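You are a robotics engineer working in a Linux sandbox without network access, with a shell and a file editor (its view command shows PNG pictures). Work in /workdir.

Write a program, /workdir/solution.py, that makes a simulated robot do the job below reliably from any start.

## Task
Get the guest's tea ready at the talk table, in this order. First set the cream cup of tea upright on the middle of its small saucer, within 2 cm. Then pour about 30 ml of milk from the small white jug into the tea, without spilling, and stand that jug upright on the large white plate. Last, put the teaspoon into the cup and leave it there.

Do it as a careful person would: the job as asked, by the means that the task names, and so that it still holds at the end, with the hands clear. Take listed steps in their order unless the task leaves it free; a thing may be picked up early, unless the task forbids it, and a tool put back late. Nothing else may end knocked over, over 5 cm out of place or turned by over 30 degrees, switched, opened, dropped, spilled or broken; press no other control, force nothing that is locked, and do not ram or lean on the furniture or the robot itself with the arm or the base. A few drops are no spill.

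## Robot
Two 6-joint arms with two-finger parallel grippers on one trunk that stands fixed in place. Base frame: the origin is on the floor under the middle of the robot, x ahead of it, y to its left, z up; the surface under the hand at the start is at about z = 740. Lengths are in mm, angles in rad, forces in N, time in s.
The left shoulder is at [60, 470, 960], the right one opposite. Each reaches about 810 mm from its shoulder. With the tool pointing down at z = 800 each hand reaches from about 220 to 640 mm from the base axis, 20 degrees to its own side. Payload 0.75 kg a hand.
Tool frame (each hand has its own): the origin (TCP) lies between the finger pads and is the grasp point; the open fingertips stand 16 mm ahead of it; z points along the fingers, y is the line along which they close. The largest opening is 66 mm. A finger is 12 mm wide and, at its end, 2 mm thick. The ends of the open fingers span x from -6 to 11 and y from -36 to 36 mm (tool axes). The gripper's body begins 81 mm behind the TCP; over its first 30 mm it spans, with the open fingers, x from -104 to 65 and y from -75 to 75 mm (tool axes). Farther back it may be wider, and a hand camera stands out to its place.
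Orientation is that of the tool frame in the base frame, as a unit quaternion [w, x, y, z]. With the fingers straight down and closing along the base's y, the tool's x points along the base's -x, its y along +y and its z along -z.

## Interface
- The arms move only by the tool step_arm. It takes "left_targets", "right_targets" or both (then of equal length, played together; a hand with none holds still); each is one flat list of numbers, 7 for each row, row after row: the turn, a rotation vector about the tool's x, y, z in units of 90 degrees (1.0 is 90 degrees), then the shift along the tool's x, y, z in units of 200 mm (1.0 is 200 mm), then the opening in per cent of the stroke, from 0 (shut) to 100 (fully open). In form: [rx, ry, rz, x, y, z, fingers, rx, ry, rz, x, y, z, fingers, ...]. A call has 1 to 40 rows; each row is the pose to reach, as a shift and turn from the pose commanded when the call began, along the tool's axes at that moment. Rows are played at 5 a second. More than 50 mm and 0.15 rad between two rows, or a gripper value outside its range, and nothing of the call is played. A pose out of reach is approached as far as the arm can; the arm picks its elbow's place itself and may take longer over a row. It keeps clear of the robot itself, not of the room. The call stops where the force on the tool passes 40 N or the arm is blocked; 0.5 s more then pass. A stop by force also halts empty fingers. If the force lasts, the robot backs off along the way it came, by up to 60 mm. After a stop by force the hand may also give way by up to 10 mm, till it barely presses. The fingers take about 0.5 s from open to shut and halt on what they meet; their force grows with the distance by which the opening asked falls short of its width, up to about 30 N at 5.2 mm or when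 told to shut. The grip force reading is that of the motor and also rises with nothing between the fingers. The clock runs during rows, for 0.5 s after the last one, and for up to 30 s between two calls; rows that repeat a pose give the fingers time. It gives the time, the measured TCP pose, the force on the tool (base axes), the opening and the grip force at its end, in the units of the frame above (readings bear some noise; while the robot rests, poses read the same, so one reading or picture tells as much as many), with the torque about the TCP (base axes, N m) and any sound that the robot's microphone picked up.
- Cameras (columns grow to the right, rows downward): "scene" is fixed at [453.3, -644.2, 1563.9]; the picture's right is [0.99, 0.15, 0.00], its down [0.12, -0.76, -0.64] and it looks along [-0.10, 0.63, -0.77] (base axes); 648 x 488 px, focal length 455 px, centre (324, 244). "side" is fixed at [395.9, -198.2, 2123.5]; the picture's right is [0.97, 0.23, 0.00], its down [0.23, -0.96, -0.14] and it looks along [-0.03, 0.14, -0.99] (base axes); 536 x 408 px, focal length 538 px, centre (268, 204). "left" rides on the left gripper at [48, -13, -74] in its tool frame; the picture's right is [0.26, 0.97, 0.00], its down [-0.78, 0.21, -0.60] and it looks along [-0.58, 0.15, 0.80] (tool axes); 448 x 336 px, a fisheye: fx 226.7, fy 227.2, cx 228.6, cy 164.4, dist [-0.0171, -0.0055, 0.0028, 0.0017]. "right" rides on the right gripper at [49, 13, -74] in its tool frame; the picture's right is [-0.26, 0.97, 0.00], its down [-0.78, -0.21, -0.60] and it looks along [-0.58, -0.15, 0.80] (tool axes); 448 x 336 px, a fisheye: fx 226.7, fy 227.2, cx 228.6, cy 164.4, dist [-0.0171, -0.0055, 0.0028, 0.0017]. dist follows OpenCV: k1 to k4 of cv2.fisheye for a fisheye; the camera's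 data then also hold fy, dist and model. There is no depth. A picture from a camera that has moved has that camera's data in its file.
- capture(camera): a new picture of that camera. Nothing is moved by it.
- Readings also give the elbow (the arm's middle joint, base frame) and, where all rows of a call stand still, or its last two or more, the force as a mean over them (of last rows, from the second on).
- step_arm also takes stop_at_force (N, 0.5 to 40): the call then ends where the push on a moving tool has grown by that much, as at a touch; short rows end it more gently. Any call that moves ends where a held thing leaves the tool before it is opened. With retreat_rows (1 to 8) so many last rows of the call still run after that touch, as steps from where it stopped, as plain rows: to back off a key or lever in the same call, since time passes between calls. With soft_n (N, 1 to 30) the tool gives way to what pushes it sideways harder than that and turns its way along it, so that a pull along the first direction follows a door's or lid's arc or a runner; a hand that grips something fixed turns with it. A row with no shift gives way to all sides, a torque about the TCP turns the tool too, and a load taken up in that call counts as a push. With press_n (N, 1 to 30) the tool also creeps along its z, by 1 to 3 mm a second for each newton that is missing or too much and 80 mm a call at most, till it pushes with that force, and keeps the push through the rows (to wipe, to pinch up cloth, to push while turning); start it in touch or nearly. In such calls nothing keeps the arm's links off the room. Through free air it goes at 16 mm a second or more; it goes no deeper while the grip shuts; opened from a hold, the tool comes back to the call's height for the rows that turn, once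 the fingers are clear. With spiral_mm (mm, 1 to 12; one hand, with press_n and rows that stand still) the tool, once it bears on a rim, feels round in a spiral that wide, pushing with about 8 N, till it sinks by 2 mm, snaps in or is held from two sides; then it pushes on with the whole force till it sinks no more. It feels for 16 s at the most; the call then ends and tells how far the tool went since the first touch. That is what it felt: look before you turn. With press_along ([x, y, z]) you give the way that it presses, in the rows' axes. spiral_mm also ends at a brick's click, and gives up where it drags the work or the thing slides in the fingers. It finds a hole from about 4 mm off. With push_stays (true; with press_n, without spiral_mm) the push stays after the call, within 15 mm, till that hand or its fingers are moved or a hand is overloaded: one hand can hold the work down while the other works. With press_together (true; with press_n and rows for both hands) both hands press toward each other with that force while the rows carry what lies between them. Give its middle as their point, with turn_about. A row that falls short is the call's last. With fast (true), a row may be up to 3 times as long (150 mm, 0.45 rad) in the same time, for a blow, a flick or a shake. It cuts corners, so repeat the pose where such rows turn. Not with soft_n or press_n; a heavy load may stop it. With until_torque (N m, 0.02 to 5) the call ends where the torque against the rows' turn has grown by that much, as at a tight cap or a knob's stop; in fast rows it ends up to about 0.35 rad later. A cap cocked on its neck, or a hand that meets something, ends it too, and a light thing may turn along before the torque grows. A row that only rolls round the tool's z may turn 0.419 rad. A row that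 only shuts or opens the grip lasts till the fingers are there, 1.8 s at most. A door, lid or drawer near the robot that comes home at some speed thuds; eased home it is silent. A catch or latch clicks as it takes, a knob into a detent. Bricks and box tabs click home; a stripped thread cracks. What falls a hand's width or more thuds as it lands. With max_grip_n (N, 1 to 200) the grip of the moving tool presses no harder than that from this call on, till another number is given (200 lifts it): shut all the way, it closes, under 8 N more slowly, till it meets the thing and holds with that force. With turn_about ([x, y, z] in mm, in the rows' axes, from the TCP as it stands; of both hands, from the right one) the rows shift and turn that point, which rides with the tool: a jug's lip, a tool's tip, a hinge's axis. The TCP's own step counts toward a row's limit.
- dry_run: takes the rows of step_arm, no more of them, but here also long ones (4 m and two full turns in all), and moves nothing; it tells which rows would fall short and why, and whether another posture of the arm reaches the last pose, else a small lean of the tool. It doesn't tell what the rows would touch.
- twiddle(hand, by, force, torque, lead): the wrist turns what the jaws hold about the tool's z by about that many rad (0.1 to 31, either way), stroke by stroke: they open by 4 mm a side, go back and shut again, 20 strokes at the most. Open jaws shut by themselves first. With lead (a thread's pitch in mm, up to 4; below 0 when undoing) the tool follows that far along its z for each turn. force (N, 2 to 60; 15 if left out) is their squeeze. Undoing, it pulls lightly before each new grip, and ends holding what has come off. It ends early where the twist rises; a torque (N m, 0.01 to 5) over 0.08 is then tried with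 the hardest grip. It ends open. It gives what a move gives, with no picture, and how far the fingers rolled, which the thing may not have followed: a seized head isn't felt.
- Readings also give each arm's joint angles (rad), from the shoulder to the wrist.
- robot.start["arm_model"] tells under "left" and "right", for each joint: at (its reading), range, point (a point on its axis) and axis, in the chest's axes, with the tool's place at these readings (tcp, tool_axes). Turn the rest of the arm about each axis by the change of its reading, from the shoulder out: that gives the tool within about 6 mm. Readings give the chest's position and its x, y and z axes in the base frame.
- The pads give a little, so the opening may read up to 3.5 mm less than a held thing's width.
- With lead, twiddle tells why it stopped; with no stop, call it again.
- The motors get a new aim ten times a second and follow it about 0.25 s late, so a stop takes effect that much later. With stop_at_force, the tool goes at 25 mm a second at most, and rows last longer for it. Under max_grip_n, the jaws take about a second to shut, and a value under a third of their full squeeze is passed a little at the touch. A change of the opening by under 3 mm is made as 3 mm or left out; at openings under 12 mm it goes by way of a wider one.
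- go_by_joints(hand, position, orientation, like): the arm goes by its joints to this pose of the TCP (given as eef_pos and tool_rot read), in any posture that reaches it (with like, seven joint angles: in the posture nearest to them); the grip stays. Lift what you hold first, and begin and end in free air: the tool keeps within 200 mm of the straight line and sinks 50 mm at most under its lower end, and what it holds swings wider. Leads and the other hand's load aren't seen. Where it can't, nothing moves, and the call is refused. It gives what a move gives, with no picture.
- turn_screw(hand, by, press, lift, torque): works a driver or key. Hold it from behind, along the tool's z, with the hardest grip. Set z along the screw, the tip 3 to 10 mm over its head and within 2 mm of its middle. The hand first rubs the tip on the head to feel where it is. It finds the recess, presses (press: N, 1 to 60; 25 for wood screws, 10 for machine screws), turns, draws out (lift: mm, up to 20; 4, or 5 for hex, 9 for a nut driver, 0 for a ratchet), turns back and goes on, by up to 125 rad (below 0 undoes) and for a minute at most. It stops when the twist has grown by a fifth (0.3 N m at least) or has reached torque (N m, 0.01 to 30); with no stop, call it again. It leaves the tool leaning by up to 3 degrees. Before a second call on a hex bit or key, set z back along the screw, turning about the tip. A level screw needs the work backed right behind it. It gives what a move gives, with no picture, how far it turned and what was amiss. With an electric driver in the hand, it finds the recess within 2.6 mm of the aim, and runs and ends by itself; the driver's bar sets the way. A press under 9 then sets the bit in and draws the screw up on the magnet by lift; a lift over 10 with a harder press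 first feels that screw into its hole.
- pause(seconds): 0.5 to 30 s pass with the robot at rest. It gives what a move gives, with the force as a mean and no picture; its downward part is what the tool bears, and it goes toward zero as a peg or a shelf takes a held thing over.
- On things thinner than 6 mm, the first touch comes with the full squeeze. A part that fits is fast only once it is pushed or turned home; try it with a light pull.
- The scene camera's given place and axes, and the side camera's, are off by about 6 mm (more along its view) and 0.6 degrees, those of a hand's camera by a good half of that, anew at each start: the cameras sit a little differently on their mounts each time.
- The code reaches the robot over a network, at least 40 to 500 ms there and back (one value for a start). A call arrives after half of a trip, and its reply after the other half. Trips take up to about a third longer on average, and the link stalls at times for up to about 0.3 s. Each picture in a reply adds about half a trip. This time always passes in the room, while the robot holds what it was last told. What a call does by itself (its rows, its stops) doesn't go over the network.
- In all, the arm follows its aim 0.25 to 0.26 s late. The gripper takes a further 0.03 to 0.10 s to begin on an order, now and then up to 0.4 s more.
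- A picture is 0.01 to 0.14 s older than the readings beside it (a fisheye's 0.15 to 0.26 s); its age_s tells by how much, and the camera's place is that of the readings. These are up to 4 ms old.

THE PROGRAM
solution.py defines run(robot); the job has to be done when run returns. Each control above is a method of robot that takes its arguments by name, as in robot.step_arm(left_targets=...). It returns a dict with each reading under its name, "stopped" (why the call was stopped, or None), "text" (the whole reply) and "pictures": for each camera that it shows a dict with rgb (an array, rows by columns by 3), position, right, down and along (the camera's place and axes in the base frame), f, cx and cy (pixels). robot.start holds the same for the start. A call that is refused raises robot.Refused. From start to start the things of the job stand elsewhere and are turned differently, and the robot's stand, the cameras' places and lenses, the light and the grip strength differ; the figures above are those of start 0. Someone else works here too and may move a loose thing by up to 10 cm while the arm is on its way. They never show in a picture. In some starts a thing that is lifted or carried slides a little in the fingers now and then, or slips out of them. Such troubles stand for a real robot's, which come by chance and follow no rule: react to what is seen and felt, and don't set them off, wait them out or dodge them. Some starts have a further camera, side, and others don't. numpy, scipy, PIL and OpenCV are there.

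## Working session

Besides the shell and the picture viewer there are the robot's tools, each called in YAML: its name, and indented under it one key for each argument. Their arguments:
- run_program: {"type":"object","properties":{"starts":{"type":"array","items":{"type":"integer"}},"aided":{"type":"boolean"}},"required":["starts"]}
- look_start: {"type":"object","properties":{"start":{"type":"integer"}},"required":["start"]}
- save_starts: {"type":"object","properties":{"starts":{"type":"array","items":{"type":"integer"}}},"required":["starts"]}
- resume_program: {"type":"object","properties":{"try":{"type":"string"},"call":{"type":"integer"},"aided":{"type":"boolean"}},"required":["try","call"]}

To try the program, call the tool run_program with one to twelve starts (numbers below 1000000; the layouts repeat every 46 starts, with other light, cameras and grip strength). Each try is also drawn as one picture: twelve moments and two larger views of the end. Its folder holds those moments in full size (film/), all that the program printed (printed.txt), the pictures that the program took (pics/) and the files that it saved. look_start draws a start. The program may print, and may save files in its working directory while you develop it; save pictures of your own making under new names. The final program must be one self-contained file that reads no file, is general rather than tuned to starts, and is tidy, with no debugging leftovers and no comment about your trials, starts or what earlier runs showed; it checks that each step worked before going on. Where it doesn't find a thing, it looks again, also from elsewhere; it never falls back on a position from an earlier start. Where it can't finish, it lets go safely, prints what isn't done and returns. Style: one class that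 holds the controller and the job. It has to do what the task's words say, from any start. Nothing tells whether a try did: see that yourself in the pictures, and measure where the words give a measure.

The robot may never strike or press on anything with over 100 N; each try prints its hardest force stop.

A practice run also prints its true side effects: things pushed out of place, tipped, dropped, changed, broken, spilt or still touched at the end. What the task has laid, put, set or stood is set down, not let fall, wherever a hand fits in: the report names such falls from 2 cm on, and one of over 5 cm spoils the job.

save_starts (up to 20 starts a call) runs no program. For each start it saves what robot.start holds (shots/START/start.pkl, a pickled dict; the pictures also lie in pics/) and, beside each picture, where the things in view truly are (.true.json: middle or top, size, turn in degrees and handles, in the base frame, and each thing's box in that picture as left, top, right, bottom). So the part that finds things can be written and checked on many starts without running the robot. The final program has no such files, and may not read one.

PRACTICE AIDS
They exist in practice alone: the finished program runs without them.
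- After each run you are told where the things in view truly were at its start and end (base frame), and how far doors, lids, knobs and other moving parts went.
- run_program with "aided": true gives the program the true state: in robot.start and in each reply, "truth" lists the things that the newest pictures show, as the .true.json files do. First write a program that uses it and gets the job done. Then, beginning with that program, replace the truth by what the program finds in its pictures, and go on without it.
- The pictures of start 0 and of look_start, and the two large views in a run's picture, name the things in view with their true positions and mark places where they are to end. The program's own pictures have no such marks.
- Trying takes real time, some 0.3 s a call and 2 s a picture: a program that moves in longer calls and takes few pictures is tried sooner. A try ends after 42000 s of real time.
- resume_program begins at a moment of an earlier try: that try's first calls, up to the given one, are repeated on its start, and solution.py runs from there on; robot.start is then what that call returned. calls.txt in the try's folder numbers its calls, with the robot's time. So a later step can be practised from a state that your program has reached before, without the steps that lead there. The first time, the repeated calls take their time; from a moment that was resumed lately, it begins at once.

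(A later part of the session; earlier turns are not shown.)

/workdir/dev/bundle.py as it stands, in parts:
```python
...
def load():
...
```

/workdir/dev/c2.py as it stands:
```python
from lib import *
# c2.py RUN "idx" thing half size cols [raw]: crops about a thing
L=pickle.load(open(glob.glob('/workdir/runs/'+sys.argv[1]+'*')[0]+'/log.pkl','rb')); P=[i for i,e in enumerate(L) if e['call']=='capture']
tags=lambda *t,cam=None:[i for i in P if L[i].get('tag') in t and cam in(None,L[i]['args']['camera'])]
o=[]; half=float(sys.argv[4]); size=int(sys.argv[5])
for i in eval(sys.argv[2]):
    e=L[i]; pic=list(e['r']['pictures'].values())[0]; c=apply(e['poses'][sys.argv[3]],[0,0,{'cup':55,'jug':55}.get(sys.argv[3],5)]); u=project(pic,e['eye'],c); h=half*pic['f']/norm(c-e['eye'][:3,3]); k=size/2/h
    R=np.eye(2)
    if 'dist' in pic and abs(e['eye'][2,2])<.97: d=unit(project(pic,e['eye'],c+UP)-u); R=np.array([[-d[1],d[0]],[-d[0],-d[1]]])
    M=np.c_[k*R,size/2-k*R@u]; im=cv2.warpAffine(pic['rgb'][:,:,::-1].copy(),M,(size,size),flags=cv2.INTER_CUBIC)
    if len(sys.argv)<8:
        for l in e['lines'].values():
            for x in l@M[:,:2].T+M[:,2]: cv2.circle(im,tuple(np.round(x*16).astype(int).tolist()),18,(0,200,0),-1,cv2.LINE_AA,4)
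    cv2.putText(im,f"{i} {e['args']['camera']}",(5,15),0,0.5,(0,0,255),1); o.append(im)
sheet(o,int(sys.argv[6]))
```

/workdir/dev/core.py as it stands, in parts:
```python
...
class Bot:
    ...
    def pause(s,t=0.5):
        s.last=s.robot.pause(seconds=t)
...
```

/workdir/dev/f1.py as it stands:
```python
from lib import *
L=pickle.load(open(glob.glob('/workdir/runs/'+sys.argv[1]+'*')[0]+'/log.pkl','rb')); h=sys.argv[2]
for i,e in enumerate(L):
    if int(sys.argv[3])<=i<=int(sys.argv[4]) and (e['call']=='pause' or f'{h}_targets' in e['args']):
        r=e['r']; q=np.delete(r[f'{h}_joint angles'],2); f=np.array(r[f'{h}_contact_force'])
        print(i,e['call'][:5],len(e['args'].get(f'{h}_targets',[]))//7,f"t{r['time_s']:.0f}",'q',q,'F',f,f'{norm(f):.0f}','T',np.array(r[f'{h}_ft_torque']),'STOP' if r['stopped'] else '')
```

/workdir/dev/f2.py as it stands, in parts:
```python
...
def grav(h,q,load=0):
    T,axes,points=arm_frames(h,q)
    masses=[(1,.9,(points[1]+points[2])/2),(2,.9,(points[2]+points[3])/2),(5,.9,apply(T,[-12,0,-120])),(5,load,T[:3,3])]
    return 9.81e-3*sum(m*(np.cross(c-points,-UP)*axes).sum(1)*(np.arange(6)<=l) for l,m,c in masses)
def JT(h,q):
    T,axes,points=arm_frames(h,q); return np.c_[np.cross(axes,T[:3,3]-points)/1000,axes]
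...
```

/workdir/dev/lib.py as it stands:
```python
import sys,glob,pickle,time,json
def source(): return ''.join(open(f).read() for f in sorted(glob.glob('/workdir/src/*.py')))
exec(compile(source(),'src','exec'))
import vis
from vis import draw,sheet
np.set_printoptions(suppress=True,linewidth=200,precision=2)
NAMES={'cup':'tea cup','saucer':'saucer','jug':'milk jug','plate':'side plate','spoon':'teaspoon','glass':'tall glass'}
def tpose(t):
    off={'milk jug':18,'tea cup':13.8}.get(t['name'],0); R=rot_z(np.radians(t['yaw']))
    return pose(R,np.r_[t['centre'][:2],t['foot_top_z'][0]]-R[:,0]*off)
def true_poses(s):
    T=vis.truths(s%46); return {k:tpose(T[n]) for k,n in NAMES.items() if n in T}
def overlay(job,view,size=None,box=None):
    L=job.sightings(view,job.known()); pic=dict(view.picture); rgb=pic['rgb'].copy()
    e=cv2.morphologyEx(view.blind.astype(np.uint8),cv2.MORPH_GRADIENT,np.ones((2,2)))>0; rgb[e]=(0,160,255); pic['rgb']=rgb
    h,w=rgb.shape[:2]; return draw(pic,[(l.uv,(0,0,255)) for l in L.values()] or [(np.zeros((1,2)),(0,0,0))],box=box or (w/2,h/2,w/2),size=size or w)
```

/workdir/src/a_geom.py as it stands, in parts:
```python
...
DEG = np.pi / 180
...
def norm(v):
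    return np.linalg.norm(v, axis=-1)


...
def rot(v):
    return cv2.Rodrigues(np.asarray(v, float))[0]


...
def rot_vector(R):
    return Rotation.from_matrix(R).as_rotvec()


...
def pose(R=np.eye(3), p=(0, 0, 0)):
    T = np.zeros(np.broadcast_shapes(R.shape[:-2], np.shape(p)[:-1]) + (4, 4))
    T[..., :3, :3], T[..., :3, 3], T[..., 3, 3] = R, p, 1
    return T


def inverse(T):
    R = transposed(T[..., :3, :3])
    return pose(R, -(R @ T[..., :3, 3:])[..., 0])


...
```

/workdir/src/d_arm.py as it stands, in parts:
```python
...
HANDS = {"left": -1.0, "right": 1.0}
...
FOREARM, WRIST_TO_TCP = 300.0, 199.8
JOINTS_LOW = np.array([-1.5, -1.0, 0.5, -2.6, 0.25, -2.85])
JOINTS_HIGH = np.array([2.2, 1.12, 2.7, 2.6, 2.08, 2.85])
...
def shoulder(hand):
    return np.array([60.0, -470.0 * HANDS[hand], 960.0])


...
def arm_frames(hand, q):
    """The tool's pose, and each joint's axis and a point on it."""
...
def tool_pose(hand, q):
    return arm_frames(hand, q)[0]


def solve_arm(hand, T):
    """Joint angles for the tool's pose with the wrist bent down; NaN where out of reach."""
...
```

```bash
cd /workdir/dev && export OMP_NUM_THREADS=1 && cat > f3.py <<'EOF'
from f2 import *
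def rpose(r,h):
    w,x,y,z=r[f'{h}_tool_rot']; return pose(Rotation.from_quat([x,y,z,w]).as_matrix(),r[f'{h}_eef_pos'])
def data(run):
    L=pickle.load(open(run+'/log.pkl','rb')); cmd={h:rpose(L[0]['r'],h) for h in HANDS}; out=[]; prev={h:np.delete(L[0]['r'][f'{h}_joint angles'],2) for h in HANDS}
    for i,e in enumerate(L):
        r=e['r']
        if 'left_joint angles' not in r: continue
        for h in HANDS:
            q=np.delete(r[f'{h}_joint angles'],2)
            if f'{h}_targets' in e['args']:
                row=np.array(e['args'][f'{h}_targets'][-7:]); cmd[h]=rpose(r,h) if r['stopped'] else cmd[h]@pose(rot(row[:3]*90*DEG),row[3:6]*200)
            if i and not r['stopped']:
                w=r[f'{h}_grip_width']; load=.37 if 2<w<10 and i<len(L)-30 else 0
                if f'{h}_targets' in e['args']: out.append(Record(i=i,h=h,q=q,dq=q-prev[h],e=q-solve_arm(h,cmd[h]),F=np.array(r[f'{h}_contact_force']),M=np.array(r[f'{h}_ft_torque']),g=grav(h,q,0),gl=grav(h,q,load)-grav(h,q,0),load=load))
            prev[h]=q
    return [d for d in out if np.isfinite(d.e).all()]
def models(h,q):
    T,axes,points=arm_frames(h,q); J=JT(h,q); W=np.c_[np.cross(axes,points[4]-points)/1000,axes]
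    out={'full':np.linalg.inv(J)[:3],'pinvF':np.linalg.pinv(J[:,:3]),'arm3':np.c_[np.linalg.inv(J[:3,:3]),np.zeros((3,3))]}
    for lam in(.02,.05,.1): out[f'dls{lam}']=np.linalg.solve(J.T@J+lam**2*np.eye(6),J.T)[:3]
    return out
if __name__=='__main__':
  for run in sorted(glob.glob('/workdir/runs/01[2-9]*'))[::2]+['/workdir/runs/014_start12']:
    D=data(run); print(run[-12:],len(D))
    for m in models('left',D[0].q):
        X=np.vstack([np.c_[models(d.h,d.q)[m]*d.e,(models(d.h,d.q)[m]*d.g)[:,1:3],[0,0,-9.81*d.load]] for d in D]); y=np.concatenate([d.F for d in D])
        k=np.linalg.lstsq(X,y,rcond=None)[0]; print('  ',m,(y-X@k).std().round(2),'of',y.std().round(1),k)
EOF
python3 f3.py
```

```text
/012_start14 113
   full 7.17 of 7.3 [-0.79 -5.25 -0.26 -0.52  1.32  1.28 -0.16  0.07  0.87]
   pinvF 7.15 of 7.3 [ -4.5   -5.33  -5.14 -10.52  -1.85  -0.    -0.06   0.62   0.84]
   arm3 7.19 of 7.3 [ 0.26 -5.31 -0.24  0.   -0.    0.   -0.12  0.18  0.91]
   dls0.02 7.17 of 7.3 [-0.9  -5.23 -0.3  -0.52  1.4   1.36 -0.16  0.07  0.88]
   dls0.05 7.17 of 7.3 [-1.45 -5.11 -0.52 -0.56  1.81  1.82 -0.19  0.05  0.88]
   dls0.1 7.16 of 7.3 [-3.14 -4.59 -1.43 -0.77  3.17  3.64 -0.28 -0.    0.91]
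s/013_start0 9
   full 4.0 of 5.6 [ -7.45 -23.13  -8.23 -42.39   0.15   3.75  -2.45   1.64   0.  ]
   pinvF 4.33 of 5.6 [ -0.9  -21.63 -10.48  -0.46  -0.11   0.    -2.39   1.66   0.  ]
   arm3 4.34 of 5.6 [ -0.66 -15.75  -6.96   0.     0.     0.    -1.8    1.11   0.  ]
   dls0.02 4.0 of 5.6 [ -7.67 -23.29  -8.32 -43.95   0.17   3.87  -2.47   1.66   0.  ]
   dls0.05 4.01 of 5.6 [ -8.89 -24.15  -8.78 -52.71   0.27   4.52  -2.57   1.74   0.  ]
   dls0.1 4.03 of 5.6 [-13.92 -27.22 -10.39 -92.55   0.53   7.23  -2.93   2.02   0.  ]
/014_start12 120
   full 5.12 of 7.8 [  31.9    81.87   93.93   -2.88 -181.5   -27.91   -0.24   -0.14    0.42]
   pinvF 4.97 of 7.8 [199.07 142.96 346.44 282.56 262.16   0.    -0.13   0.03   0.52]
   arm3 5.58 of 7.8 [ -3.16  94.6  100.37   0.     0.     0.    -0.15   0.12   0.81]
   dls0.02 5.1 of 7.8 [  34.28   86.18   99.72   -2.24 -183.76  -30.08   -0.24   -0.14    0.4 ]
   dls0.05 5.06 of 7.8 [  41.05  104.5   125.29   -1.47 -183.78  -36.2    -0.26   -0.13    0.38]
   dls0.1 5.16 of 7.8 [  43.02  144.1   194.31   -4.87 -153.14  -37.43   -0.28   -0.07    0.38]
/014_start12 120
   full 5.12 of 7.8 [  31.9    81.87   93.93   -2.88 -181.5   -27.91   -0.24   -0.14    0.42]
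   pinvF 4.97 of 7.8 [199.07 142.96 346.44 282.56 262.16   0.    -0.13   0.03   0.52]
   arm3 5.58 of 7.8 [ -3.16  94.6  100.37   0.     0.     0.    -0.15   0.12   0.81]
   dls0.02 5.1 of 7.8 [  34.28   86.18   99.72   -2.24 -183.76  -30.08   -0.24   -0.14    0.4 ]
   dls0.05 5.06 of 7.8 [  41.05  104.5   125.29   -1.47 -183.78  -36.2    -0.26   -0.13    0.38]
   dls0.1 5.16 of 7.8 [  43.02  144.1   194.31   -4.87 -153.14  -37.43   -0.28   -0.07    0.38]
```

```bash
cd /workdir/dev && export OMP_NUM_THREADS=1 && cat > f4.py <<'EOF'
from f3 import *
D=[d for d in data('/workdir/runs/014_start12') if d.h=='left']
for d in D[2:44]:
    T,axes,points=arm_frames(d.h,d.q); J=JT(d.h,d.q); W=np.c_[np.cross(axes,points[4]-points)/1000,axes]
    print(d.i,d.load,'q',d.q[1:3],'dq',np.sign(d.dq*(abs(d.dq)>.003)).astype(int)[[0,1,2,4]],'e',(d.e/DEG)[[0,1,2,4]],'tauW',(W@np.r_[d.F,0,0,0])[:3],'M',(axes@d.M)[3:],'tauT',(J@np.r_[d.F,d.M])[[0,1,2,4]])
EOF
python3 f4.py | sed 's/  */ /g'
```

```text
8 0 q [0.48 1.62] dq [ 0 0 1 -1] e [-0.14 -0.24 -0.21 0.15] tauW [ 0.22 -1.26 -1.04] M [-0.1 0.23 0.02] tauT [ 0.23 -1.03 -0.81 0.24]
9 0 q [0.55 1.65] dq [ 1 1 1 -1] e [ 0.05 -0.39 -0.31 0.34] tauW [ 0.39 -2.15 -1.58] M [ 0.12 0.3 -0.02] tauT [ 0.3 -1.73 -1.16 0.42]
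10 0 q [0.55 1.65] dq [-1 0 0 -1] e [ 0.06 -0.39 -0.31 0.33] tauW [ 0.5 -1.87 -1.46] M [-0.13 0.35 0.04] tauT [ 0.47 -1.52 -1.12 0.37]
11 0 q [0.55 1.65] dq [-1 0 0 0] e [ 0.12 -0.39 -0.25 0.33] tauW [ 0.27 -1.75 -0.99] M [0. 0.31 0.07] tauT [ 0.11 -1.14 -0.38 0.64]
14 0 q [0.61 1.66] dq [ 1 1 1 -1] e [-0.11 -0.27 -0.18 0.25] tauW [-0.54 -1.57 0.64] M [-0.09 -0.23 -0.04] tauT [-0.63 -0.26 1.95 1.34]
17 0.37 q [0.61 1.66] dq [1 0 0 0] e [ 0.12 -0.27 -0.18 0.42] tauW [ 0.35 -3.02 -0.5 ] M [ 0.18 -0.32 -0.05] tauT [ 0.05 -1.83 0.69 1.2 ]
18 0.37 q [0.55 1.64] dq [ 0 -1 -1 1] e [0. 2.29 0.04 0.04] tauW [0.11 5.23 3.09] M [-0.21 -0.41 0.13] tauT [ 0.11 3.93 1.79 -1.31]
19 0.37 q [0.54 1.65] dq [ 0 0 1 -1] e [-0.13 2.17 -0.61 0.34] tauW [-0.15 4.87 -0.42] M [-0.21 0.25 0.1 ] tauT [ 0.51 1.65 -3.65 -3.27]
26 0.37 q [0.73 1.3 ] dq [-1 1 -1 1] e [0.1 0.08 0.51 0.1 ] tauW [-0.06 0.15 1.76] M [-0.25 0.17 0.04] tauT [0.33 2.05 3.66 1.91]
27 0.37 q [0.74 1.26] dq [-1 1 -1 -1] e [-0.32 2.54 -0.17 0.37] tauW [-0.35 5.52 0.19] M [-0.18 0.44 0.04] tauT [-1.6 2.54 -2.79 -3.36]
28 0.37 q [0.79 1.18] dq [ 1 1 -1 -1] e [-0.17 0.33 0.44 0.84] tauW [-0.75 -0.38 2.49] M [0.2 0.32 0.11] tauT [0.53 3.32 6.19 3.83]
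29 0.37 q [0.79 1.17] dq [ 0 0 -1 -1] e [-0.12 0.39 0.62 0.44] tauW [-0.37 0.1 2.23] M [0.06 0.49 0.09] tauT [0.72 3.41 5.53 3.4 ]
42 0.37 q [0.81 1.19] dq [ 0 1 1 -1] e [-0.29 0.39 -0.31 0.88] tauW [-0.27 -0.85 -0.03] M [0.07 0.43 0.08] tauT [-0. -0. 0.82 0.89]
45 0.37 q [0.83 1.19] dq [ 0 1 1 -1] e [-0.18 0.29 -0.15 0.23] tauW [-0.56 -1.74 -2.32] M [-0.04 0.34 -0.01] tauT [-1.15 -3.41 -3.99 -1.72]
48 0 q [0.83 1.19] dq [0 0 0 0] e [-0.18 0.29 -0.15 0.12] tauW [-0.1 -0.75 -0.35] M [ 0.07 -0.08 0.06] tauT [-0.18 -0.85 -0.44 -0.1 ]
49 0 q [0.74 1.15] dq [ 0 -1 -1 1] e [-0.18 2.24 0.16 0.25] tauW [-0.18 3.93 2.29] M [ 0.1 -0.34 0.02] tauT [-0.23 4.27 2.63 0.23]
50 0 q [0.74 1.14] dq [0 0 0 0] e [-0.18 2.18 0.05 0.25] tauW [-0.38 4.12 1.65] M [ 0. -0.2 -0.01] tauT [-0.76 3.64 1.16 -0.67]
53 0 q [0.11 1.43] dq [-1 -1 1 1] e [-0.29 1.46 -0.22 -0.01] tauW [ 0.47 3.49 -0.4 ] M [ 0.11 -0.35 0.02] tauT [-0.06 0.39 -3.5 -3.14]
54 0 q [-0.47 2.13] dq [-1 -1 1 1] e [-1.04 0.44 -0.14 0.3 ] tauW [-0.01 0.98 -1.97] M [-0.08 0.3 0.05] tauT [-0.01 -0.39 -3.35 -1.37]
106 0 q [0. 1.64] dq [ 1 1 -1 1] e [-0.32 -0.21 0.22 0.1 ] tauW [ 0.05 -1.22 0.81] M [ 0.11 0.32 -0.03] tauT [-0.66 0.37 2.39 1.72]
107 0 q [0.5 1.55] dq [ 1 1 -1 -1] e [ 0.02 -0.11 -0.55 0.56] tauW [ 0.24 -1.73 -0.42] M [0.12 0.29 0.02] tauT [-0.4 -1.02 0.29 1. ]
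110 0 q [0.5 1.55] dq [0 0 0 0] e [ 0.02 -0.06 -0.44 0.45] tauW [ 0.41 -1.42 -0.02] M [-0.02 0.21 0.01] tauT [-0.29 -0.64 0.76 1.07]
111 0 q [0.56 1.58] dq [ 1 1 1 -1] e [-0.08 -0.35 -0.54 0.41] tauW [-0. -1.86 -0.87] M [-0.13 0.33 -0.02] tauT [-0.24 -1.45 -0.47 0.71]
112 0 q [0.56 1.58] dq [-1 1 1 0] e [ 0.19 -0.26 -0.44 0.3 ] tauW [ 0.47 -1.93 -1.54] M [0.16 0.35 0.05] tauT [ 0.49 -1.97 -1.58 0.13]
113 0 q [0.56 1.59] dq [-1 0 1 -1] e [ 0.22 -0.26 -0.1 0.01] tauW [ 0.92 -1.45 -1.65] M [0.14 0.32 0.03] tauT [ 1.21 -1.79 -1.99 -0.34]
114 0 q [0.56 1.59] dq [-1 0 0 0] e [-0.01 -0.26 -0.1 0.01] tauW [ 0.05 -1.74 1.45] M [ 0.15 -0.25 0.02] tauT [-1.49 -0.04 3.15 2.13]
115 0 q [0.56 1.58] dq [0 0 0 1] e [-0.29 -0.15 -0.21 0.23] tauW [-0.52 -1.43 1.68] M [ 0.11 -0.35 0.03] tauT [-2.04 0.19 3.3 2.1 ]
118 0 q [0.62 1.59] dq [ 1 1 1 -1] e [-0.06 -0.48 -0.18 0.32] tauW [-0.25 -2. -1.28] M [ 0.03 0.34 -0.03] tauT [-0.27 -1.83 -1.11 0.46]
119 0 q [0.62 1.59] dq [0 1 0 0] e [-0.06 -0.37 -0.18 0.2 ] tauW [ 0.39 -2.45 -0.68] M [0.12 0.3 0.01] tauT [-0.25 -1.68 0.09 1.15]
122 0.37 q [0.62 1.59] dq [0 0 0 0] e [-0.06 -0.37 -0.18 0.2 ] tauW [ 0.43 -2.36 -0.62] M [ 0.34 -0.11 0.07] tauT [-0.11 -1.85 -0.12 0.74]
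123 0.37 q [0.57 1.58] dq [ 0 -1 -1 1] e [-0.06 2.49 0.28 0.01] tauW [-0.41 6.16 3.35] M [-0.11 -0.38 -0.07] tauT [-0.09 5.67 2.86 -1.2 ]
128 0.37 q [0.29 2.06] dq [-1 -1 1 -1] e [ 0.12 -0.01 0.44 0.26] tauW [ 0.51 -0.34 2.84] M [-0.15 0.36 -0.14] tauT [-0.64 1.85 5.03 1.75]
129 0.37 q [0.5 1.68] dq [-1 1 -1 -1] e [0.06 0.1 0.63 0.11] tauW [-0.34 -0.41 3.2 ] M [-0.15 -0.25 -0.11] tauT [-1.07 2.16 5.77 2.47]
130 0.37 q [0.89 0.95] dq [ 1 1 -1 1] e [-0.19 0.57 0.37 0.38] tauW [-0.91 -0.17 2.96] M [-0.18 -0.32 -0.12] tauT [-1.91 4.19 7.32 4.49]
131 0.37 q [0.9 0.93] dq [ 0 1 -1 1] e [-0.08 0.86 -0.22 0.93] tauW [0.25 0.09 0.83] M [-0.2 0.23 -0.15] tauT [0.07 1.58 2.32 1.5 ]
138 0.37 q [0.76 1.24] dq [ 1 -1 1 -1] e [-0.23 3. -0.18 0.43] tauW [-0.19 6.45 0.61] M [0.1 0.13 0.04] tauT [ 1.2 5.61 -0.23 -1.82]
139 0.37 q [0.74 1.41] dq [ 1 -1 1 1] e [-0.22 0.38 -0.36 -0.35] tauW [-0.59 -0.84 0.04] M [ 0.16 -0.41 0.06] tauT [-0.83 -0.71 0.16 0.17]
146 0.37 q [0.74 1.44] dq [1 0 1 1] e [-0.23 0.11 -0.05 -0.52] tauW [-0.45 -0.82 -0.87] M [ 0.18 -0.41 0.03] tauT [ 0.01 -1.02 -1.07 -0.38]
149 0.37 q [0.77 1.44] dq [1 1 0 1] e [-0.19 0.22 -0.12 -0.55] tauW [-0.63 -0.82 0.39] M [ 0.22 -0.42 0.1 ] tauT [-1.24 -0.62 0.58 0.38]
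152 0.37 q [0.79 1.44] dq [1 1 1 1] e [-0.16 0.13 -0.38 -0.79] tauW [-0.5 -0.88 -0.93] M [ 0.24 -0.44 0.05] tauT [-0.04 -0.97 -1.02 -0.39]
155 0.37 q [0.81 1.45] dq [1 1 1 1] e [-0.34 0.19 -0.1 -0.85] tauW [-0.82 -0.48 -1.03] M [ 0.22 -0.49 0.08] tauT [-0.14 -0.49 -1.05 -0.65]
158 0.37 q [0.84 1.46] dq [1 1 0 1] e [-0.15 0.16 0.01 -0.93] tauW [-0.58 -1.06 -0.03] M [ 0.23 -0.5 0.07] tauT [-0.96 -1.06 -0.03 0.22]
```

```bash
cd /workdir/dev && export OMP_NUM_THREADS=1 && cat > f5.py <<'EOF'
from f2 import *
def JW(h,q):
    T,axes,points=arm_frames(h,q); return np.cross(axes,points[4]-points)[:3]/1000,axes
for run in sorted(glob.glob('/workdir/runs/00[5-9]*')+glob.glob('/workdir/runs/01*')):
    try: L=pickle.load(open(run+'/log.pkl','rb'))
    except Exception: continue
    for h in HANDS:
        X=[]
        for i,e in enumerate(L):
            r=e['r']
            if f'{h}_targets' in e['args'] and not r['stopped']:
                q=np.delete(r[f'{h}_joint angles'],2); J,axes=JW(h,q); load=.37 if 2<r[f'{h}_grip_width']<10 else 0; g=grav(h,q,load)
                X.append(np.r_[J@r[f'{h}_contact_force']-(J@[0,0,-9.81*load]),g[:3],q[2],norm(np.array(r[f'{h}_contact_force']))])
        if len(X)>15:
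            X=np.array(X); p=lambda v,k:np.percentile(v,k)
            print(run[-11:],h[0],len(X),f"sh up {p(X[:,1],96):.1f} ({p(X[:,1]/X[:,4],96):.2f}) dn {p(X[:,1],4):.1f} ({p(X[:,1]/X[:,4],4):.2f}) | el up {p(X[:,2],96):.1f} ({p(X[:,2]/X[:,5],96):.2f}) dn {p(X[:,2],4):.1f} ({p(X[:,2]/X[:,5],4):.2f}) | minq2 {X[:,6].min():.2f} maxF {X[:,7].max():.0f}@{X[X[:,7].argmax(),6]:.2f} stops {sum(bool(e['r'].get('stopped')) for e in L)}")
EOF
python3 f5.py
sed -i 's/JOINTS_LOW = np.array(\[-1.5, -1.0, 0.5,/JOINTS_LOW = np.array([-1.5, -1.0, 1.0,/' ../src/d_arm.py
(timeout 500 python3 dry.py "range(0,18)" > d1.txt 2>&1 &  timeout 500 python3 dry.py "range(18,36)" > d2.txt 2>&1; wait); cat d1.txt d2.txt | cut -c1-200
```

```text
0 0 cup:l50 jug:r80 watch300/35 m0.14 side-80 spoon:r90 top42 228s cpu3 
1 0 cup:l60 jug:r50 jug:l70 watch205/43 m0.20 side95 jug:r50 spoon:r90 top50 376s cpu4 
2 0 cup:l70 jug:r50 jug:r60 watch170/43 m0.17 side-110 spoon:l90 top42 307s cpu3 
3 0 cup:l50 jug:r70 watch300/27 m0.16 side-70 spoon:r80 top36 246s cpu2 
4 0 cup:l45 jug:r70 jug:r60 watch205/43 m0.11 side-120 spoon:l90 top41 351s cpu3 
5 0 cup:l45 top31 60s cpu3 Not done, as no hand can take the jug to the cup: pour 30 ml of milk i
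6 0 cup:r50 jug:r90 watch250/35 m0.16 side-75 spoon:r90 top42 250s cpu2 
7 0 cup:l70 cup:r45 top38 104s cpu2 Not done, as no hand can take the jug to the cup: pour 30 ml of milk i
8 0 cup:l45 jug:r70 jug:r70 watch170/43 m0.10 side-125 spoon:r90 top36 290s cpu3 
9 0 cup:l50 jug:r70 jug:l70 watch170/43 m0.16 side120 jug:r50 spoon:r70 top38 388s cpu4 
10 0 cup:l45 jug:r70 jug:l50 watch205/43 m0.06 side130 jug:r50 spoon:r90 top42 396s cpu4 
11 0 cup:l70 jug:r50 top38 109s cpu6 Not done, as no hand can take the jug to the cup: pour 30 ml of milk i
12 0 cup:l60 jug:r50 jug:l70 watch300/27 m0.21 side70 jug:r50 spoon:l90 top42 369s cpu7 
13 0 cup:l50 jug:r50 jug:l60 watch170/43 m0.05 side125 jug:r60 spoon:l80 top42 352s cpu3 
14 0 cup:r50 jug:r70 watch205/35 m0.31 side-150 spoon:r90 top35 219s cpu2 
15 0 cup:l45 jug:r50 jug:l50 watch205/43 m0.07 side130 jug:r70 spoon:l90 top42 369s cpu3 
16 0 cup:l50 jug:r50 jug:l60 watch170/43 m0.08 side105 jug:r50 spoon:l80 top42 385s cpu5 
17 0 cup:l45 jug:r80 watch205/43 m0.19 side-75 spoon:r70 top42 256s cpu1 
18 0 cup:l50 jug:r50 watch205/27 m0.09 side-155 spoon:r90 top48 243s cpu2 
19 0 cup:l80 jug:r80 jug:l50 watch170/43 m0.28 side130 jug:r60 spoon:l80 top42 334s cpu5 
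20 0 cup:l60 jug:r70 watch300/27 m0.03 side-70 spoon:l90 top42 238s cpu2 
21 0 cup:l45 jug:r60 jug:r80 watch205/43 m0.01 side-75 spoon:r80 top35 313s cpu6 
22 0 cup:l45 jug:r60 jug:l60 watch170/43 m0.05 side125 jug:r50 spoon:l80 top42 390s cpu4 
23 0 cup:l60 jug:r70 watch170/43 m0.25 side-100 spoon:l90 top42 222s cpu1 
24 0 cup:l80 jug:r60 jug:l60 watch250/43 m0.30 side135 jug:r50 spoon:l90 top50 334s cpu3 
25 0 cup:l60 jug:r70 watch205/43 m0.06 side-95 spoon:r80 top42 251s cpu2 
26 0 cup:l50 jug:r70 jug:l60 watch205/43 m0.11 side105 jug:r50 spoon:l80 top35 371s cpu4 
27 0 cup:l60 jug:r70 jug:l60 watch205/35 m0.21 side120 jug:r70 spoon:l90 top42 343s cpu4 
28 0 cup:l50 jug:r70 watch170/43 m0.24 side-125 spoon:r76 top42 247s cpu2 
29 0 cup:l50 jug:r80 watch250/43 m0.11 side-115 spoon:r90 top42 234s cpu1 
30 0 cup:r50 jug:r80 watch205/43 m0.29 side-120 spoon:r90 top42 220s cpu2 
31 0 cup:l60 jug:r50 jug:l80 watch205/43 m0.19 side75 jug:r50 spoon:r80 top42 394s cpu5 
32 0 cup:l50 jug:r80 watch250/43 m0.13 side-75 spoon:r80 top42 257s cpu4 
33 0 cup:l60 jug:r60 watch170/43 m0.29 side-100 spoon:l90 top42 251s cpu1 
34 0 cup:l50 jug:r70 jug:l60 watch205/43 m0.10 side130 jug:r50 spoon:l80 top42 342s cpu4 
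35 0 cup:l50 jug:r70 jug:r70 watch300/27 m0.06 side-70 spoon:l90 top42 305s cpu7 Traceback (most recent call last):
  File "/workdir/dev/f5.py", line 11, in <module>
    if f'{h}_targets' in e['args'] and not r['stopped']:
                         ~^^^^^^^^
KeyError: 'args'
```

```bash
cd /workdir/dev && export OMP_NUM_THREADS=1 && sed -i "s/in e\['args'\]/in e.get('args',{})/; s/glob.glob('\/workdir\/runs\/00\[5-9\]\*')/glob.glob('\/workdir\/runs\/00[7-9]*')/" f5.py && python3 f5.py
```

```text
/007_start0 l 47 sh up 4.7 (0.51) dn -4.6 (-0.47) | el up 3.1 (0.87) dn -3.0 (-0.82) | minq2 1.29 maxF 24@1.35 stops 0
/008_start0 l 16 sh up 4.7 (0.59) dn -5.5 (-0.48) | el up 2.7 (0.60) dn -3.4 (-0.82) | minq2 0.75 maxF 36@0.79 stops 2
/008_start0 r 56 sh up 7.0 (0.75) dn -2.7 (-0.30) | el up 3.8 (0.95) dn -2.3 (-0.58) | minq2 0.26 maxF 35@0.78 stops 2
009_start32 r 63 sh up 4.0 (0.49) dn -2.2 (-0.29) | el up 2.1 (0.83) dn -1.8 (-0.79) | minq2 0.99 maxF 24@1.40 stops 0
/010_start0 l 22 sh up 5.1 (0.59) dn -3.5 (-0.32) | el up 2.8 (0.63) dn -2.4 (-0.61) | minq2 0.83 maxF 30@0.91 stops 0
/011_start0 l 21 sh up 5.4 (0.62) dn -4.2 (-0.35) | el up 3.1 (0.68) dn -2.2 (-0.60) | minq2 0.83 maxF 32@0.87 stops 0
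/011_start0 r 39 sh up 6.5 (0.75) dn -2.4 (-0.28) | el up 3.1 (0.79) dn -0.9 (-0.27) | minq2 1.17 maxF 26@1.17 stops 0
012_start14 r 152 sh up 4.5 (0.52) dn -3.6 (-0.38) | el up 2.3 (0.90) dn -2.0 (-0.68) | minq2 0.72 maxF 33@0.89 stops 0
012_start29 r 45 sh up 4.8 (0.44) dn -5.4 (-0.47) | el up 2.3 (0.54) dn -2.8 (-0.60) | minq2 0.96 maxF 27@0.96 stops 0
/013_start0 l 19 sh up 5.1 (0.61) dn -4.2 (-0.36) | el up 3.0 (0.66) dn -2.6 (-0.66) | minq2 1.09 maxF 27@1.15 stops 0
/013_start0 r 28 sh up 5.0 (0.62) dn -3.0 (-0.44) | el up 2.7 (0.62) dn -2.2 (-0.58) | minq2 1.14 maxF 29@1.24 stops 0
/013_start3 l 29 sh up 4.7 (0.68) dn -3.7 (-0.32) | el up 2.2 (0.64) dn -1.9 (-0.57) | minq2 0.86 maxF 32@1.05 stops 0
/013_start3 r 58 sh up 4.9 (0.64) dn -4.7 (-0.47) | el up 2.8 (0.75) dn -2.6 (-0.65) | minq2 1.00 maxF 34@1.06 stops 0
014_start12 l 82 sh up 4.1 (0.48) dn -4.0 (-0.43) | el up 2.3 (0.53) dn -2.0 (-0.53) | minq2 0.67 maxF 34@0.68 stops 0
014_start12 r 38 sh up 4.6 (0.62) dn -3.3 (-0.47) | el up 2.3 (0.50) dn -2.0 (-0.50) | minq2 0.93 maxF 26@1.02 stops 0
/014_start4 l 43 sh up 4.0 (0.90) dn -3.2 (-0.42) | el up 2.0 (0.49) dn -1.8 (-0.45) | minq2 0.79 maxF 23@1.04 stops 9
/014_start4 r 27 sh up 4.0 (0.55) dn -3.8 (-0.33) | el up 2.4 (0.48) dn -2.1 (-0.47) | minq2 0.81 maxF 28@0.85 stops 9
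```

```bash
cd /workdir/dev && export OMP_NUM_THREADS=1 && cat > f6.py <<'EOF'
from f3 import *
L=pickle.load(open(glob.glob('/workdir/runs/'+sys.argv[1]+'*')[0]+'/log.pkl','rb')); h=sys.argv[2]; cmd=rpose(L[0]['r'],h); q0=None
for i,e in enumerate(L):
    r=e['r']
    if f'{h}_targets' in e['args']:
        rows=np.array(e['args'][f'{h}_targets']).reshape(-1,7); C=np.array([cmd@pose(rot(w[:3]*90*DEG),w[3:6]*200) for w in rows])
        if i in eval(sys.argv[3]):
            Q=(solve_arm(h,np.vstack([cmd[None],C]))-q0)/DEG; q1=np.delete(r[f'{h}_joint angles'],2)
            print(i,'q',q0,(r['stopped'] or '')[:17],'end',((q1-q0)/DEG).round(1))
            for k in(1,2,4): print('   j',k,Q[:12,k].round(1))
        cmd=rpose(r,h) if r['stopped'] else C[-1]
    if f'{h}_joint angles' in r: q0=np.delete(r[f'{h}_joint angles'],2)
EOF
python3 f6.py 014_start4 right "[82,97,100,105,130,135,143,144]"; python3 f6.py 014_start12 left "[138,180]"; python3 f1.py 014_start12 left 176 190 | cut -c1-110
```

```text
82 q [ 0.18  0.9   0.82  0.35  1.46 -1.61]  end [ 13.4 -22.1  39.   -0.7 -28.3  29.7]
   j 1 [ -2.8  -3.2  -3.5  -3.9  -4.5  -5.2  -6.   -7.   -8.2  -9.4 -10.7 -12.1]
   j 2 [-0.6  0.5  1.   1.7  2.8  4.1  5.7  7.6  9.6 11.8 14.2 16.7]
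   j 4 [  0.3  -0.8  -1.1  -1.6  -2.2  -3.   -3.9  -5.1  -6.3  -7.7  -9.2 -10.8]
97 q [ 0.71  0.93  0.87  0.61  0.68 -0.13] stopped in row 8  end [-1.   0.6 -0.6  2.8  0.9 -1.6]
   j 1 [-1.1 -1.1 -0.2  0.1  0.5 -2.8 -3.  -3.2 -3.4 -3.6 -3.8 -4. ]
   j 2 [ 0.5 -0.7 -1.  -1.5 -2.2 -0.9 -0.4  0.   0.5  0.9  1.3  1.6]
   j 4 [-0.7 -0.7 -0.   0.3  0.7  0.7  0.1  0.  -0.  -0.1 -0.1 -0.1]
100 q [ 0.7   0.94  0.87  0.66  0.69 -0.16] stopped in row 3  end [ 0.5 -0.4  1.4 -0.5 -0.3  0.4]
   j 1 [ -0.3  -3.6  -4.   -4.7  -5.6  -6.7  -8.   -9.4 -10.8 -12.3 -13.8 -15.3]
   j 2 [-0.2  0.7  1.3  2.4  3.8  5.5  7.5  9.8 12.1 14.6 17.  19.4]
   j 4 [ 0.   0.  -1.  -1.2 -1.6 -2.  -2.4 -2.9 -3.4 -3.9 -4.3 -4.7]
105 q [ 0.71  0.93  0.89  0.65  0.69 -0.15] stopped in row 4  end [ 0.1 -0.2  0.4 -0.7  0.4  0.1]
   j 1 [-0.3 -0.3 -3.7 -3.9 -4.3 -4.8 -5.3 -5.8 -6.4 -7.  -7.5 -8.1]
   j 2 [0.5 0.6 0.8 1.1 1.6 2.2 2.8 3.4 4.1 4.8 5.4 6. ]
   j 4 [-0.4 -0.4 -0.4 -0.4 -0.9 -0.9 -0.9 -0.3 -0.1  0.1  0.5  1. ]
130 q [ 0.71  0.94  0.89  0.64  0.7  -0.15] stopped in row 5  end [ 0.6 -0.1  0.3 -2.  -0.7  1.8]
   j 1 [-0.8 -0.8 -3.7 -4.  -4.3 -4.7 -5.1 -5.5 -5.9 -6.2 -6.4 -6.6]
   j 2 [0.6 0.6 0.8 1.1 1.5 1.9 2.3 2.6 2.9 3.1 3.1 3.2]
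   j 4 [-0.3 -0.3 -0.9 -1.1 -1.3 -1.5 -1.5 -1.5 -0.8 -0.6 -0.2  0.3]
135 q [ 0.72  0.94  0.9   0.61  0.69 -0.12] stopped in row 6  end [ 0.5 -0.3  0.5 -1.8 -0.3  1.9]
   j 1 [-0.2 -0.2 -3.5 -3.7 -3.9 -4.1 -4.4 -4.7 -5.  -5.2 -5.5 -5.8]
   j 2 [0.2 0.2 0.6 0.8 1.  1.2 1.5 1.8 2.  2.3 2.5 2.6]
   j 4 [-0.1 -0.1 -0.1 -0.9 -1.  -1.1 -1.2 -1.2 -1.2 -1.2 -0.5 -0.3]
143 q [ 0.75  0.93  0.94  0.54  0.68 -0.05] stopped in row 4  end [ 0.1 -0.7  0.8 -0.7  0.4 -0.6]
   j 1 [ -0.2  -3.5  -3.7  -4.2  -4.7  -5.4  -6.3  -7.3  -8.3  -9.5 -10.7 -12. ]
   j 2 [ 0.2  0.6  0.9  1.5  2.2  3.2  4.3  5.6  7.1  8.6 10.4 12.2]
   j 4 [-0.1 -0.2  0.   0.4  0.9  1.4  2.1  2.8  3.6  4.3  5.1  5.7]
144 q [ 0.75  0.92  0.95  0.53  0.69 -0.06]  end [  9.7 -25.2  35.7 -23.6   5.6 -10.7]
   j 1 [ -0.1  -3.5  -3.7  -4.2  -4.8  -5.5  -6.4  -7.4  -8.5  -9.7 -11.  -12.4]
   j 2 [ 0.2  0.6  1.   1.5  2.3  3.3  4.5  5.9  7.4  9.1 10.9 12.8]
   j 4 [-0.1 -0.2  0.   0.4  0.9  1.4  2.1  2.8  3.6  4.3  5.   5.6]
138 q [ 0.51  0.9   0.93 -0.24  0.72  0.45]  end [  7.3  -8.   17.9 -38.9  -9.6  32.5]
   j 1 [-1.  -1.  -3.5 -3.7 -4.  -4.4 -4.9 -5.3 -5.7 -6.2 -6.8 -7.2]
   j 2 [0.2 0.3 0.6 1.1 1.7 2.5 3.4 4.3 5.3 6.3 7.5 8.4]
   j 4 [-0.9 -0.3 -0.6 -0.9 -1.4 -2.  -2.8 -3.4 -4.1 -4.9 -5.7 -6.3]
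180 q [ 0.51  0.89  0.96 -0.3   0.7   0.51]  end [ 19.  -11.    0.6  -0.7  11.    1.4]
   j 1 [-0.5 -0.5 -3.4 -3.7 -4.2 -4.8 -5.5 -6.2 -7.  -7.8 -8.7 -9.5]
   j 2 [-0.5 -0.5 -0.5  0.3  0.4  0.5  0.7  0.7  0.7  0.7 -0.4 -0.7]
   j 4 [-0.  -0.   0.4  0.7  1.   1.4  2.   2.7  3.5  4.4  5.4  6.6]
176 pause 0 t431 q [ 0.51  0.88  0.96 -0.3   0.7   0.51] F [-18.4  10.6  -1.5] 21 T [ 0.   -0.27 -0.07] 
178 pause 0 t433 q [ 0.51  0.89  0.96 -0.3   0.7   0.51] F [-16.1   9.5  -2.4] 19 T [ 0.04 -0.23 -0.05] 
180 step_ 33 t442 q [ 0.84  0.69  0.97 -0.31  0.89  0.54] F [-10.5  12.9  -5.4] 17 T [ 0.   -0.13 -0.04] 
181 step_ 33 t450 q [ 1.16  0.99  0.72 -0.34  0.86  0.61] F [-7.3 19.  -2. ] 20 T [ 0.23 -0.1   0.02] 
182 pause 0 t451 q [ 1.16  0.99  0.72 -0.34  0.86  0.61] F [-7.7 18.1 -1.8] 20 T [ 0.21 -0.07  0.02] 
184 pause 0 t453 q [ 1.16  1.    0.71 -0.34  0.86  0.61] F [-11.6  26.9  -1.5] 29 T [ 0.03 -0.2  -0.02] 
186 step_ 11 t457 q [ 1.15  1.    0.77 -0.32  0.78  0.6 ] F [ 12.1 -30.   -7.4] 33 T [ 0.44 -0.06  0.13] 
187 step_ 4 t458 q [ 1.15  0.99  0.78 -0.32  0.78  0.6 ] F [ 1.  -2.5 -8.8] 9 T [-0.17 -0.25 -0.13] 
188 pause 0 t460 q [ 1.15  0.99  0.78 -0.32  0.78  0.6 ] F [ 1.3 -4.  -8.3] 9 T [-0.18 -0.25 -0.08] 
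190 step_ 9 t463 q [ 1.14  1.01  0.78 -0.31  0.77  0.59] F [-2.3  3.2  3. ] 5 T [0.39 0.17 0.1 ] 
```

```bash
cd /workdir && sed -i 's/JOINTS_LOW = np.array(\[-1.5, -1.0, 1.0,/JOINTS_LOW = np.array([-1.5, -1.0, 0.5,/' src/d_arm.py && cat > dev/x6.py <<'EOF'

def run(robot):
    r=robot.start; h='left'
    r=robot.pause(seconds=0.5)
    w,x,y,z=r[f'{h}_tool_rot']; cmd=pose(Rotation.from_quat([x,y,z,w]).as_matrix(),r[f'{h}_eef_pos']); q=np.delete(r[f'{h}_joint angles'],2)
    for d,n in (([0,-.25,0,0,0,0],10),([-.3,0,0,0,0,0],12),([0,0,0,1.3,0,0],25),([0,0,0,1.5,.5,0],30),([0,0,0,0,0,.6],15),([0,0,0,0,0,-1.2],20)):
        Q=np.linspace(q,q+d,n+1)[1:]; q=Q[-1]; T=tool_pose(h,Q); s=inverse(cmd)@T; cmd=T[-1]
        r=robot.step_arm(left_targets=np.c_[rot_vector(s[:,:3,:3])/(90*DEG),s[:,:3,3]/200,np.zeros(n)].ravel().tolist())
        if r['stopped']: print(r['stopped'][:40])
    robot.pause(seconds=4)
EOF
cat src/a_geom.py src/d_arm.py dev/x6.py > solution.py; sed -n '130,136p;172,178p' runs/014_start12/calls.txt | cut -c1-100
```

```text
130 322.4 s step_arm
131 324.0 s step_arm
132 325.3 s pause
133 325.5 s capture
134 327.6 s pause
135 327.9 s capture
136 329.5 s pause
172 421.7 s step_arm
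173 427.7 s step_arm
174 428.9 s pause
175 429.1 s capture
176 431.3 s pause
177 431.6 s capture
178 433.2 s pause
```

resume_program:
  try: "014_start12"
  call: 174
  aided: true

```text
start 12: the program ran to its end; ended at 462 s after 8 calls; force stops 0; side effects: milk jug tipped; spilled 114 ml or g; milk jug is still touched; something was spilt; picture: runs/015_start12/film.png
truly, at the start (base frame, mm): tea cup middle [320.0, 244.0, 777.0], turned -90.0 degrees; saucer middle [554.0, 89.0, 751.0], turned -23.0 degrees; milk jug middle [561.0, -110.0, 790.0], turned 95.0 degrees; side plate middle [368.0, -160.0, 750.0], turned 161.0 degrees; teaspoon middle [304.0, 23.0, 747.0], turned -25.0 degrees; tall glass middle [696.0, -86.0, 815.0], turned -90.0 degrees
truly, at the end (base frame, mm): tea cup middle [563.0, 100.0, 782.0], turned 61.0 degrees; saucer middle [554.0, 89.0, 751.0], turned -23.0 degrees; milk jug middle [639.0, 233.0, 1346.0], turned -46.0 degrees; side plate middle [368.0, -160.0, 750.0], turned 161.0 degrees; teaspoon middle [304.0, 23.0, 747.0], turned -25.0 degrees; paint pot lid middle [463.0, -707.0, 969.0], turned -110.0 degrees; paint pot lid middle [511.0, -631.0, 969.0], turned -96.0 degrees; paint pot middle [463.0, -707.0, 937.0], turned -110.0 degrees; paint pot middle [511.0, -631.0, 937.0], turned -96.0 degrees; flyer middle [323.0, -513.0, 760.0], its own corners [[272.0, -407.0, 760.0], [269.0, -617.0, 760.0], [374.0, -619.0, 760.0], [377.0, -409.0, 760.0]], 100% lying open; flyer middle [335.0, -516.0, 760.0], its own corners [[280.0, -412.0, 760.0], [285.0, -622.0, 760.0], [390.0, -620.0, 760.0], [385.0, -410.0, 760.0]], 100% lying open; paint pot lid middle [486.0, -672.0, 889.0], turned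 -109.0 degrees; paint pot lid middle [440.0, -743.0, 889.0], turned -98.0 degrees; banded flyer bundle middle [317.0, -512.0, 750.0], turned -90.0 degrees; paint pot lid middle [529.0, -601.0, 889.0], turned -92.0 degrees; paint pot middle [486.0, -672.0, 858.0], turned -109.0 degrees
truly, parts that move: ivory colour leaf turns from 0 (shut) to 360 (open) degrees: -0 at the start, -0 to -0 on the way, -0 at the end; oat milk colour leaf turns from 0 (shut) to 360 (open) degrees: -0 at the start, -0 to -0 on the way, -0 at the end; linen colour leaf turns from 0 (shut) to 360 (open) degrees: -0 at the start, -0 to -0 on the way, -0 at the end; butter colour leaf turns from 0 (shut) to 360 (open) degrees: -0 at the start, -0 to -0 on the way, -0 at the end; almond colour leaf turns from 0 (shut) to 360 (open) degrees: -0 at the start, -0 to -0 on the way, -0 at the end; mixed whites fan deck cover turns from 0 (shut) to 360 (open) degrees: 0 at the start, 0 to 0 on the way, 0 at the end; salt colour leaf turns from 0 (shut) to 360 (open) degrees: 0 at the start, 0 to 0 on the way, 0 at the end; snow colour leaf turns from 0 (shut) to 360 (open) degrees: 0 at the start, 0 to 0 on the way, -0 at the end
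```

resume_program:
  try: "014_start12"
  call: 132
  aided: true

```text
start 12: the program ran to its end; ended at 357 s after 8 calls; force stops 1, the hardest at 40 N; side effects: milk jug tipped; spilled 137 ml or g; milk jug is still touched; something was spilt; picture: runs/016_start12/film.png
truly, at the start (base frame, mm): tea cup middle [320.0, 244.0, 777.0], turned -90.0 degrees; saucer middle [554.0, 89.0, 751.0], turned -23.0 degrees; milk jug middle [561.0, -110.0, 790.0], turned 95.0 degrees; side plate middle [368.0, -160.0, 750.0], turned 161.0 degrees; teaspoon middle [304.0, 23.0, 747.0], turned -25.0 degrees; tall glass middle [696.0, -86.0, 815.0], turned -90.0 degrees
truly, at the end (base frame, mm): tea cup middle [563.0, 100.0, 782.0], turned 61.0 degrees; saucer middle [554.0, 89.0, 751.0], turned -23.0 degrees; milk jug middle [696.0, 209.0, 1216.0], turned -45.0 degrees; side plate middle [368.0, -160.0, 750.0], turned 161.0 degrees; teaspoon middle [304.0, 23.0, 747.0], turned -25.0 degrees; paint pot lid middle [463.0, -707.0, 969.0], turned -110.0 degrees; paint pot lid middle [511.0, -631.0, 969.0], turned -96.0 degrees; paint pot middle [463.0, -707.0, 937.0], turned -110.0 degrees; paint pot middle [511.0, -631.0, 937.0], turned -96.0 degrees; flyer middle [323.0, -513.0, 760.0], its own corners [[272.0, -407.0, 760.0], [269.0, -617.0, 760.0], [374.0, -619.0, 760.0], [377.0, -409.0, 760.0]], 100% lying open; paint pot lid middle [486.0, -672.0, 889.0], turned -109.0 degrees; flyer middle [335.0, -516.0, 760.0], its own corners [[280.0, -412.0, 760.0], [285.0, -622.0, 760.0], [390.0, -620.0, 760.0], [385.0, -410.0, 760.0]], 100% lying open; paint pot lid middle [440.0, -743.0, 889.0], turned -98.0 degrees; banded flyer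 bundle middle [317.0, -512.0, 750.0], turned -90.0 degrees; paint pot lid middle [529.0, -601.0, 889.0], turned -92.0 degrees; paint pot middle [486.0, -672.0, 858.0], turned -109.0 degrees
truly, parts that move: ivory colour leaf turns from 0 (shut) to 360 (open) degrees: -0 at the start, -0 to -0 on the way, -0 at the end; oat milk colour leaf turns from 0 (shut) to 360 (open) degrees: -0 at the start, -0 to -0 on the way, -0 at the end; linen colour leaf turns from 0 (shut) to 360 (open) degrees: -0 at the start, -0 to -0 on the way, -0 at the end; butter colour leaf turns from 0 (shut) to 360 (open) degrees: -0 at the start, -0 to -0 on the way, -0 at the end; almond colour leaf turns from 0 (shut) to 360 (open) degrees: -0 at the start, -0 to -0 on the way, -0 at the end; mixed whites fan deck cover turns from 0 (shut) to 360 (open) degrees: 0 at the start, 0 to 0 on the way, 0 at the end; salt colour leaf turns from 0 (shut) to 360 (open) degrees: 0 at the start, 0 to 0 on the way, 0 at the end; snow colour leaf turns from 0 (shut) to 360 (open) degrees: 0 at the start, 0 to 0 on the way, -0 at the end
stopped in row 6 (left hand): the force
```

```bash
cd /workdir && tail -9 runs/016_start12/calls.txt; tail -9 runs/015_start12/calls.txt; ls runs/016_start12 runs/016_start12/film; python3 -c "
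import cv2,glob,numpy as np
o=[]
for r in ('015','016'):
    f=sorted(glob.glob(f'runs/{r}_start12/film/*.png'))
    print(f[-7:]); o.append(np.hstack([cv2.resize(cv2.imread(x),(324,244)) for x in f[-6:-2]]))
cv2.imwrite('dev/v.png',np.vstack(o))"
```

```text
132 325.3 s pause
133 326.5 s pause
134 328.4 s step_arm
135 331.6 s step_arm
136 337.3 s step_arm
137 344.1 s step_arm
138 347.9 s step_arm
139 352.6 s step_arm
140 357.4 s pause
174 428.9 s pause
175 430.1 s pause
176 432.9 s step_arm
177 436.1 s step_arm
178 441.8 s step_arm
179 448.6 s step_arm
180 452.3 s step_arm
181 457.1 s step_arm
182 461.8 s pause
runs/016_start12:
calls.txt
film
film.png
printed.txt
solution.py

runs/016_start12/film:
00_0s.png
01_39s.png
02_60s.png
03_84s.png
04_106s.png
05_127s.png
06_148s.png
07_180s.png
08_214s.png
09_255s.png
10_302s.png
11_357s.png
['runs/015_start12/film/05_148s.png', 'runs/015_start12/film/06_180s.png', 'runs/015_start12/film/07_226s.png', 'runs/015_start12/film/08_271s.png', 'runs/015_start12/film/09_322s.png', 'runs/015_start12/film/10_404s.png', 'runs/015_start12/film/11_462s.png']
['runs/016_start12/film/05_127s.png', 'runs/016_start12/film/06_148s.png', 'runs/016_start12/film/07_180s.png', 'runs/016_start12/film/08_214s.png', 'runs/016_start12/film/09_255s.png', 'runs/016_start12/film/10_302s.png', 'runs/016_start12/film/11_357s.png']
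```

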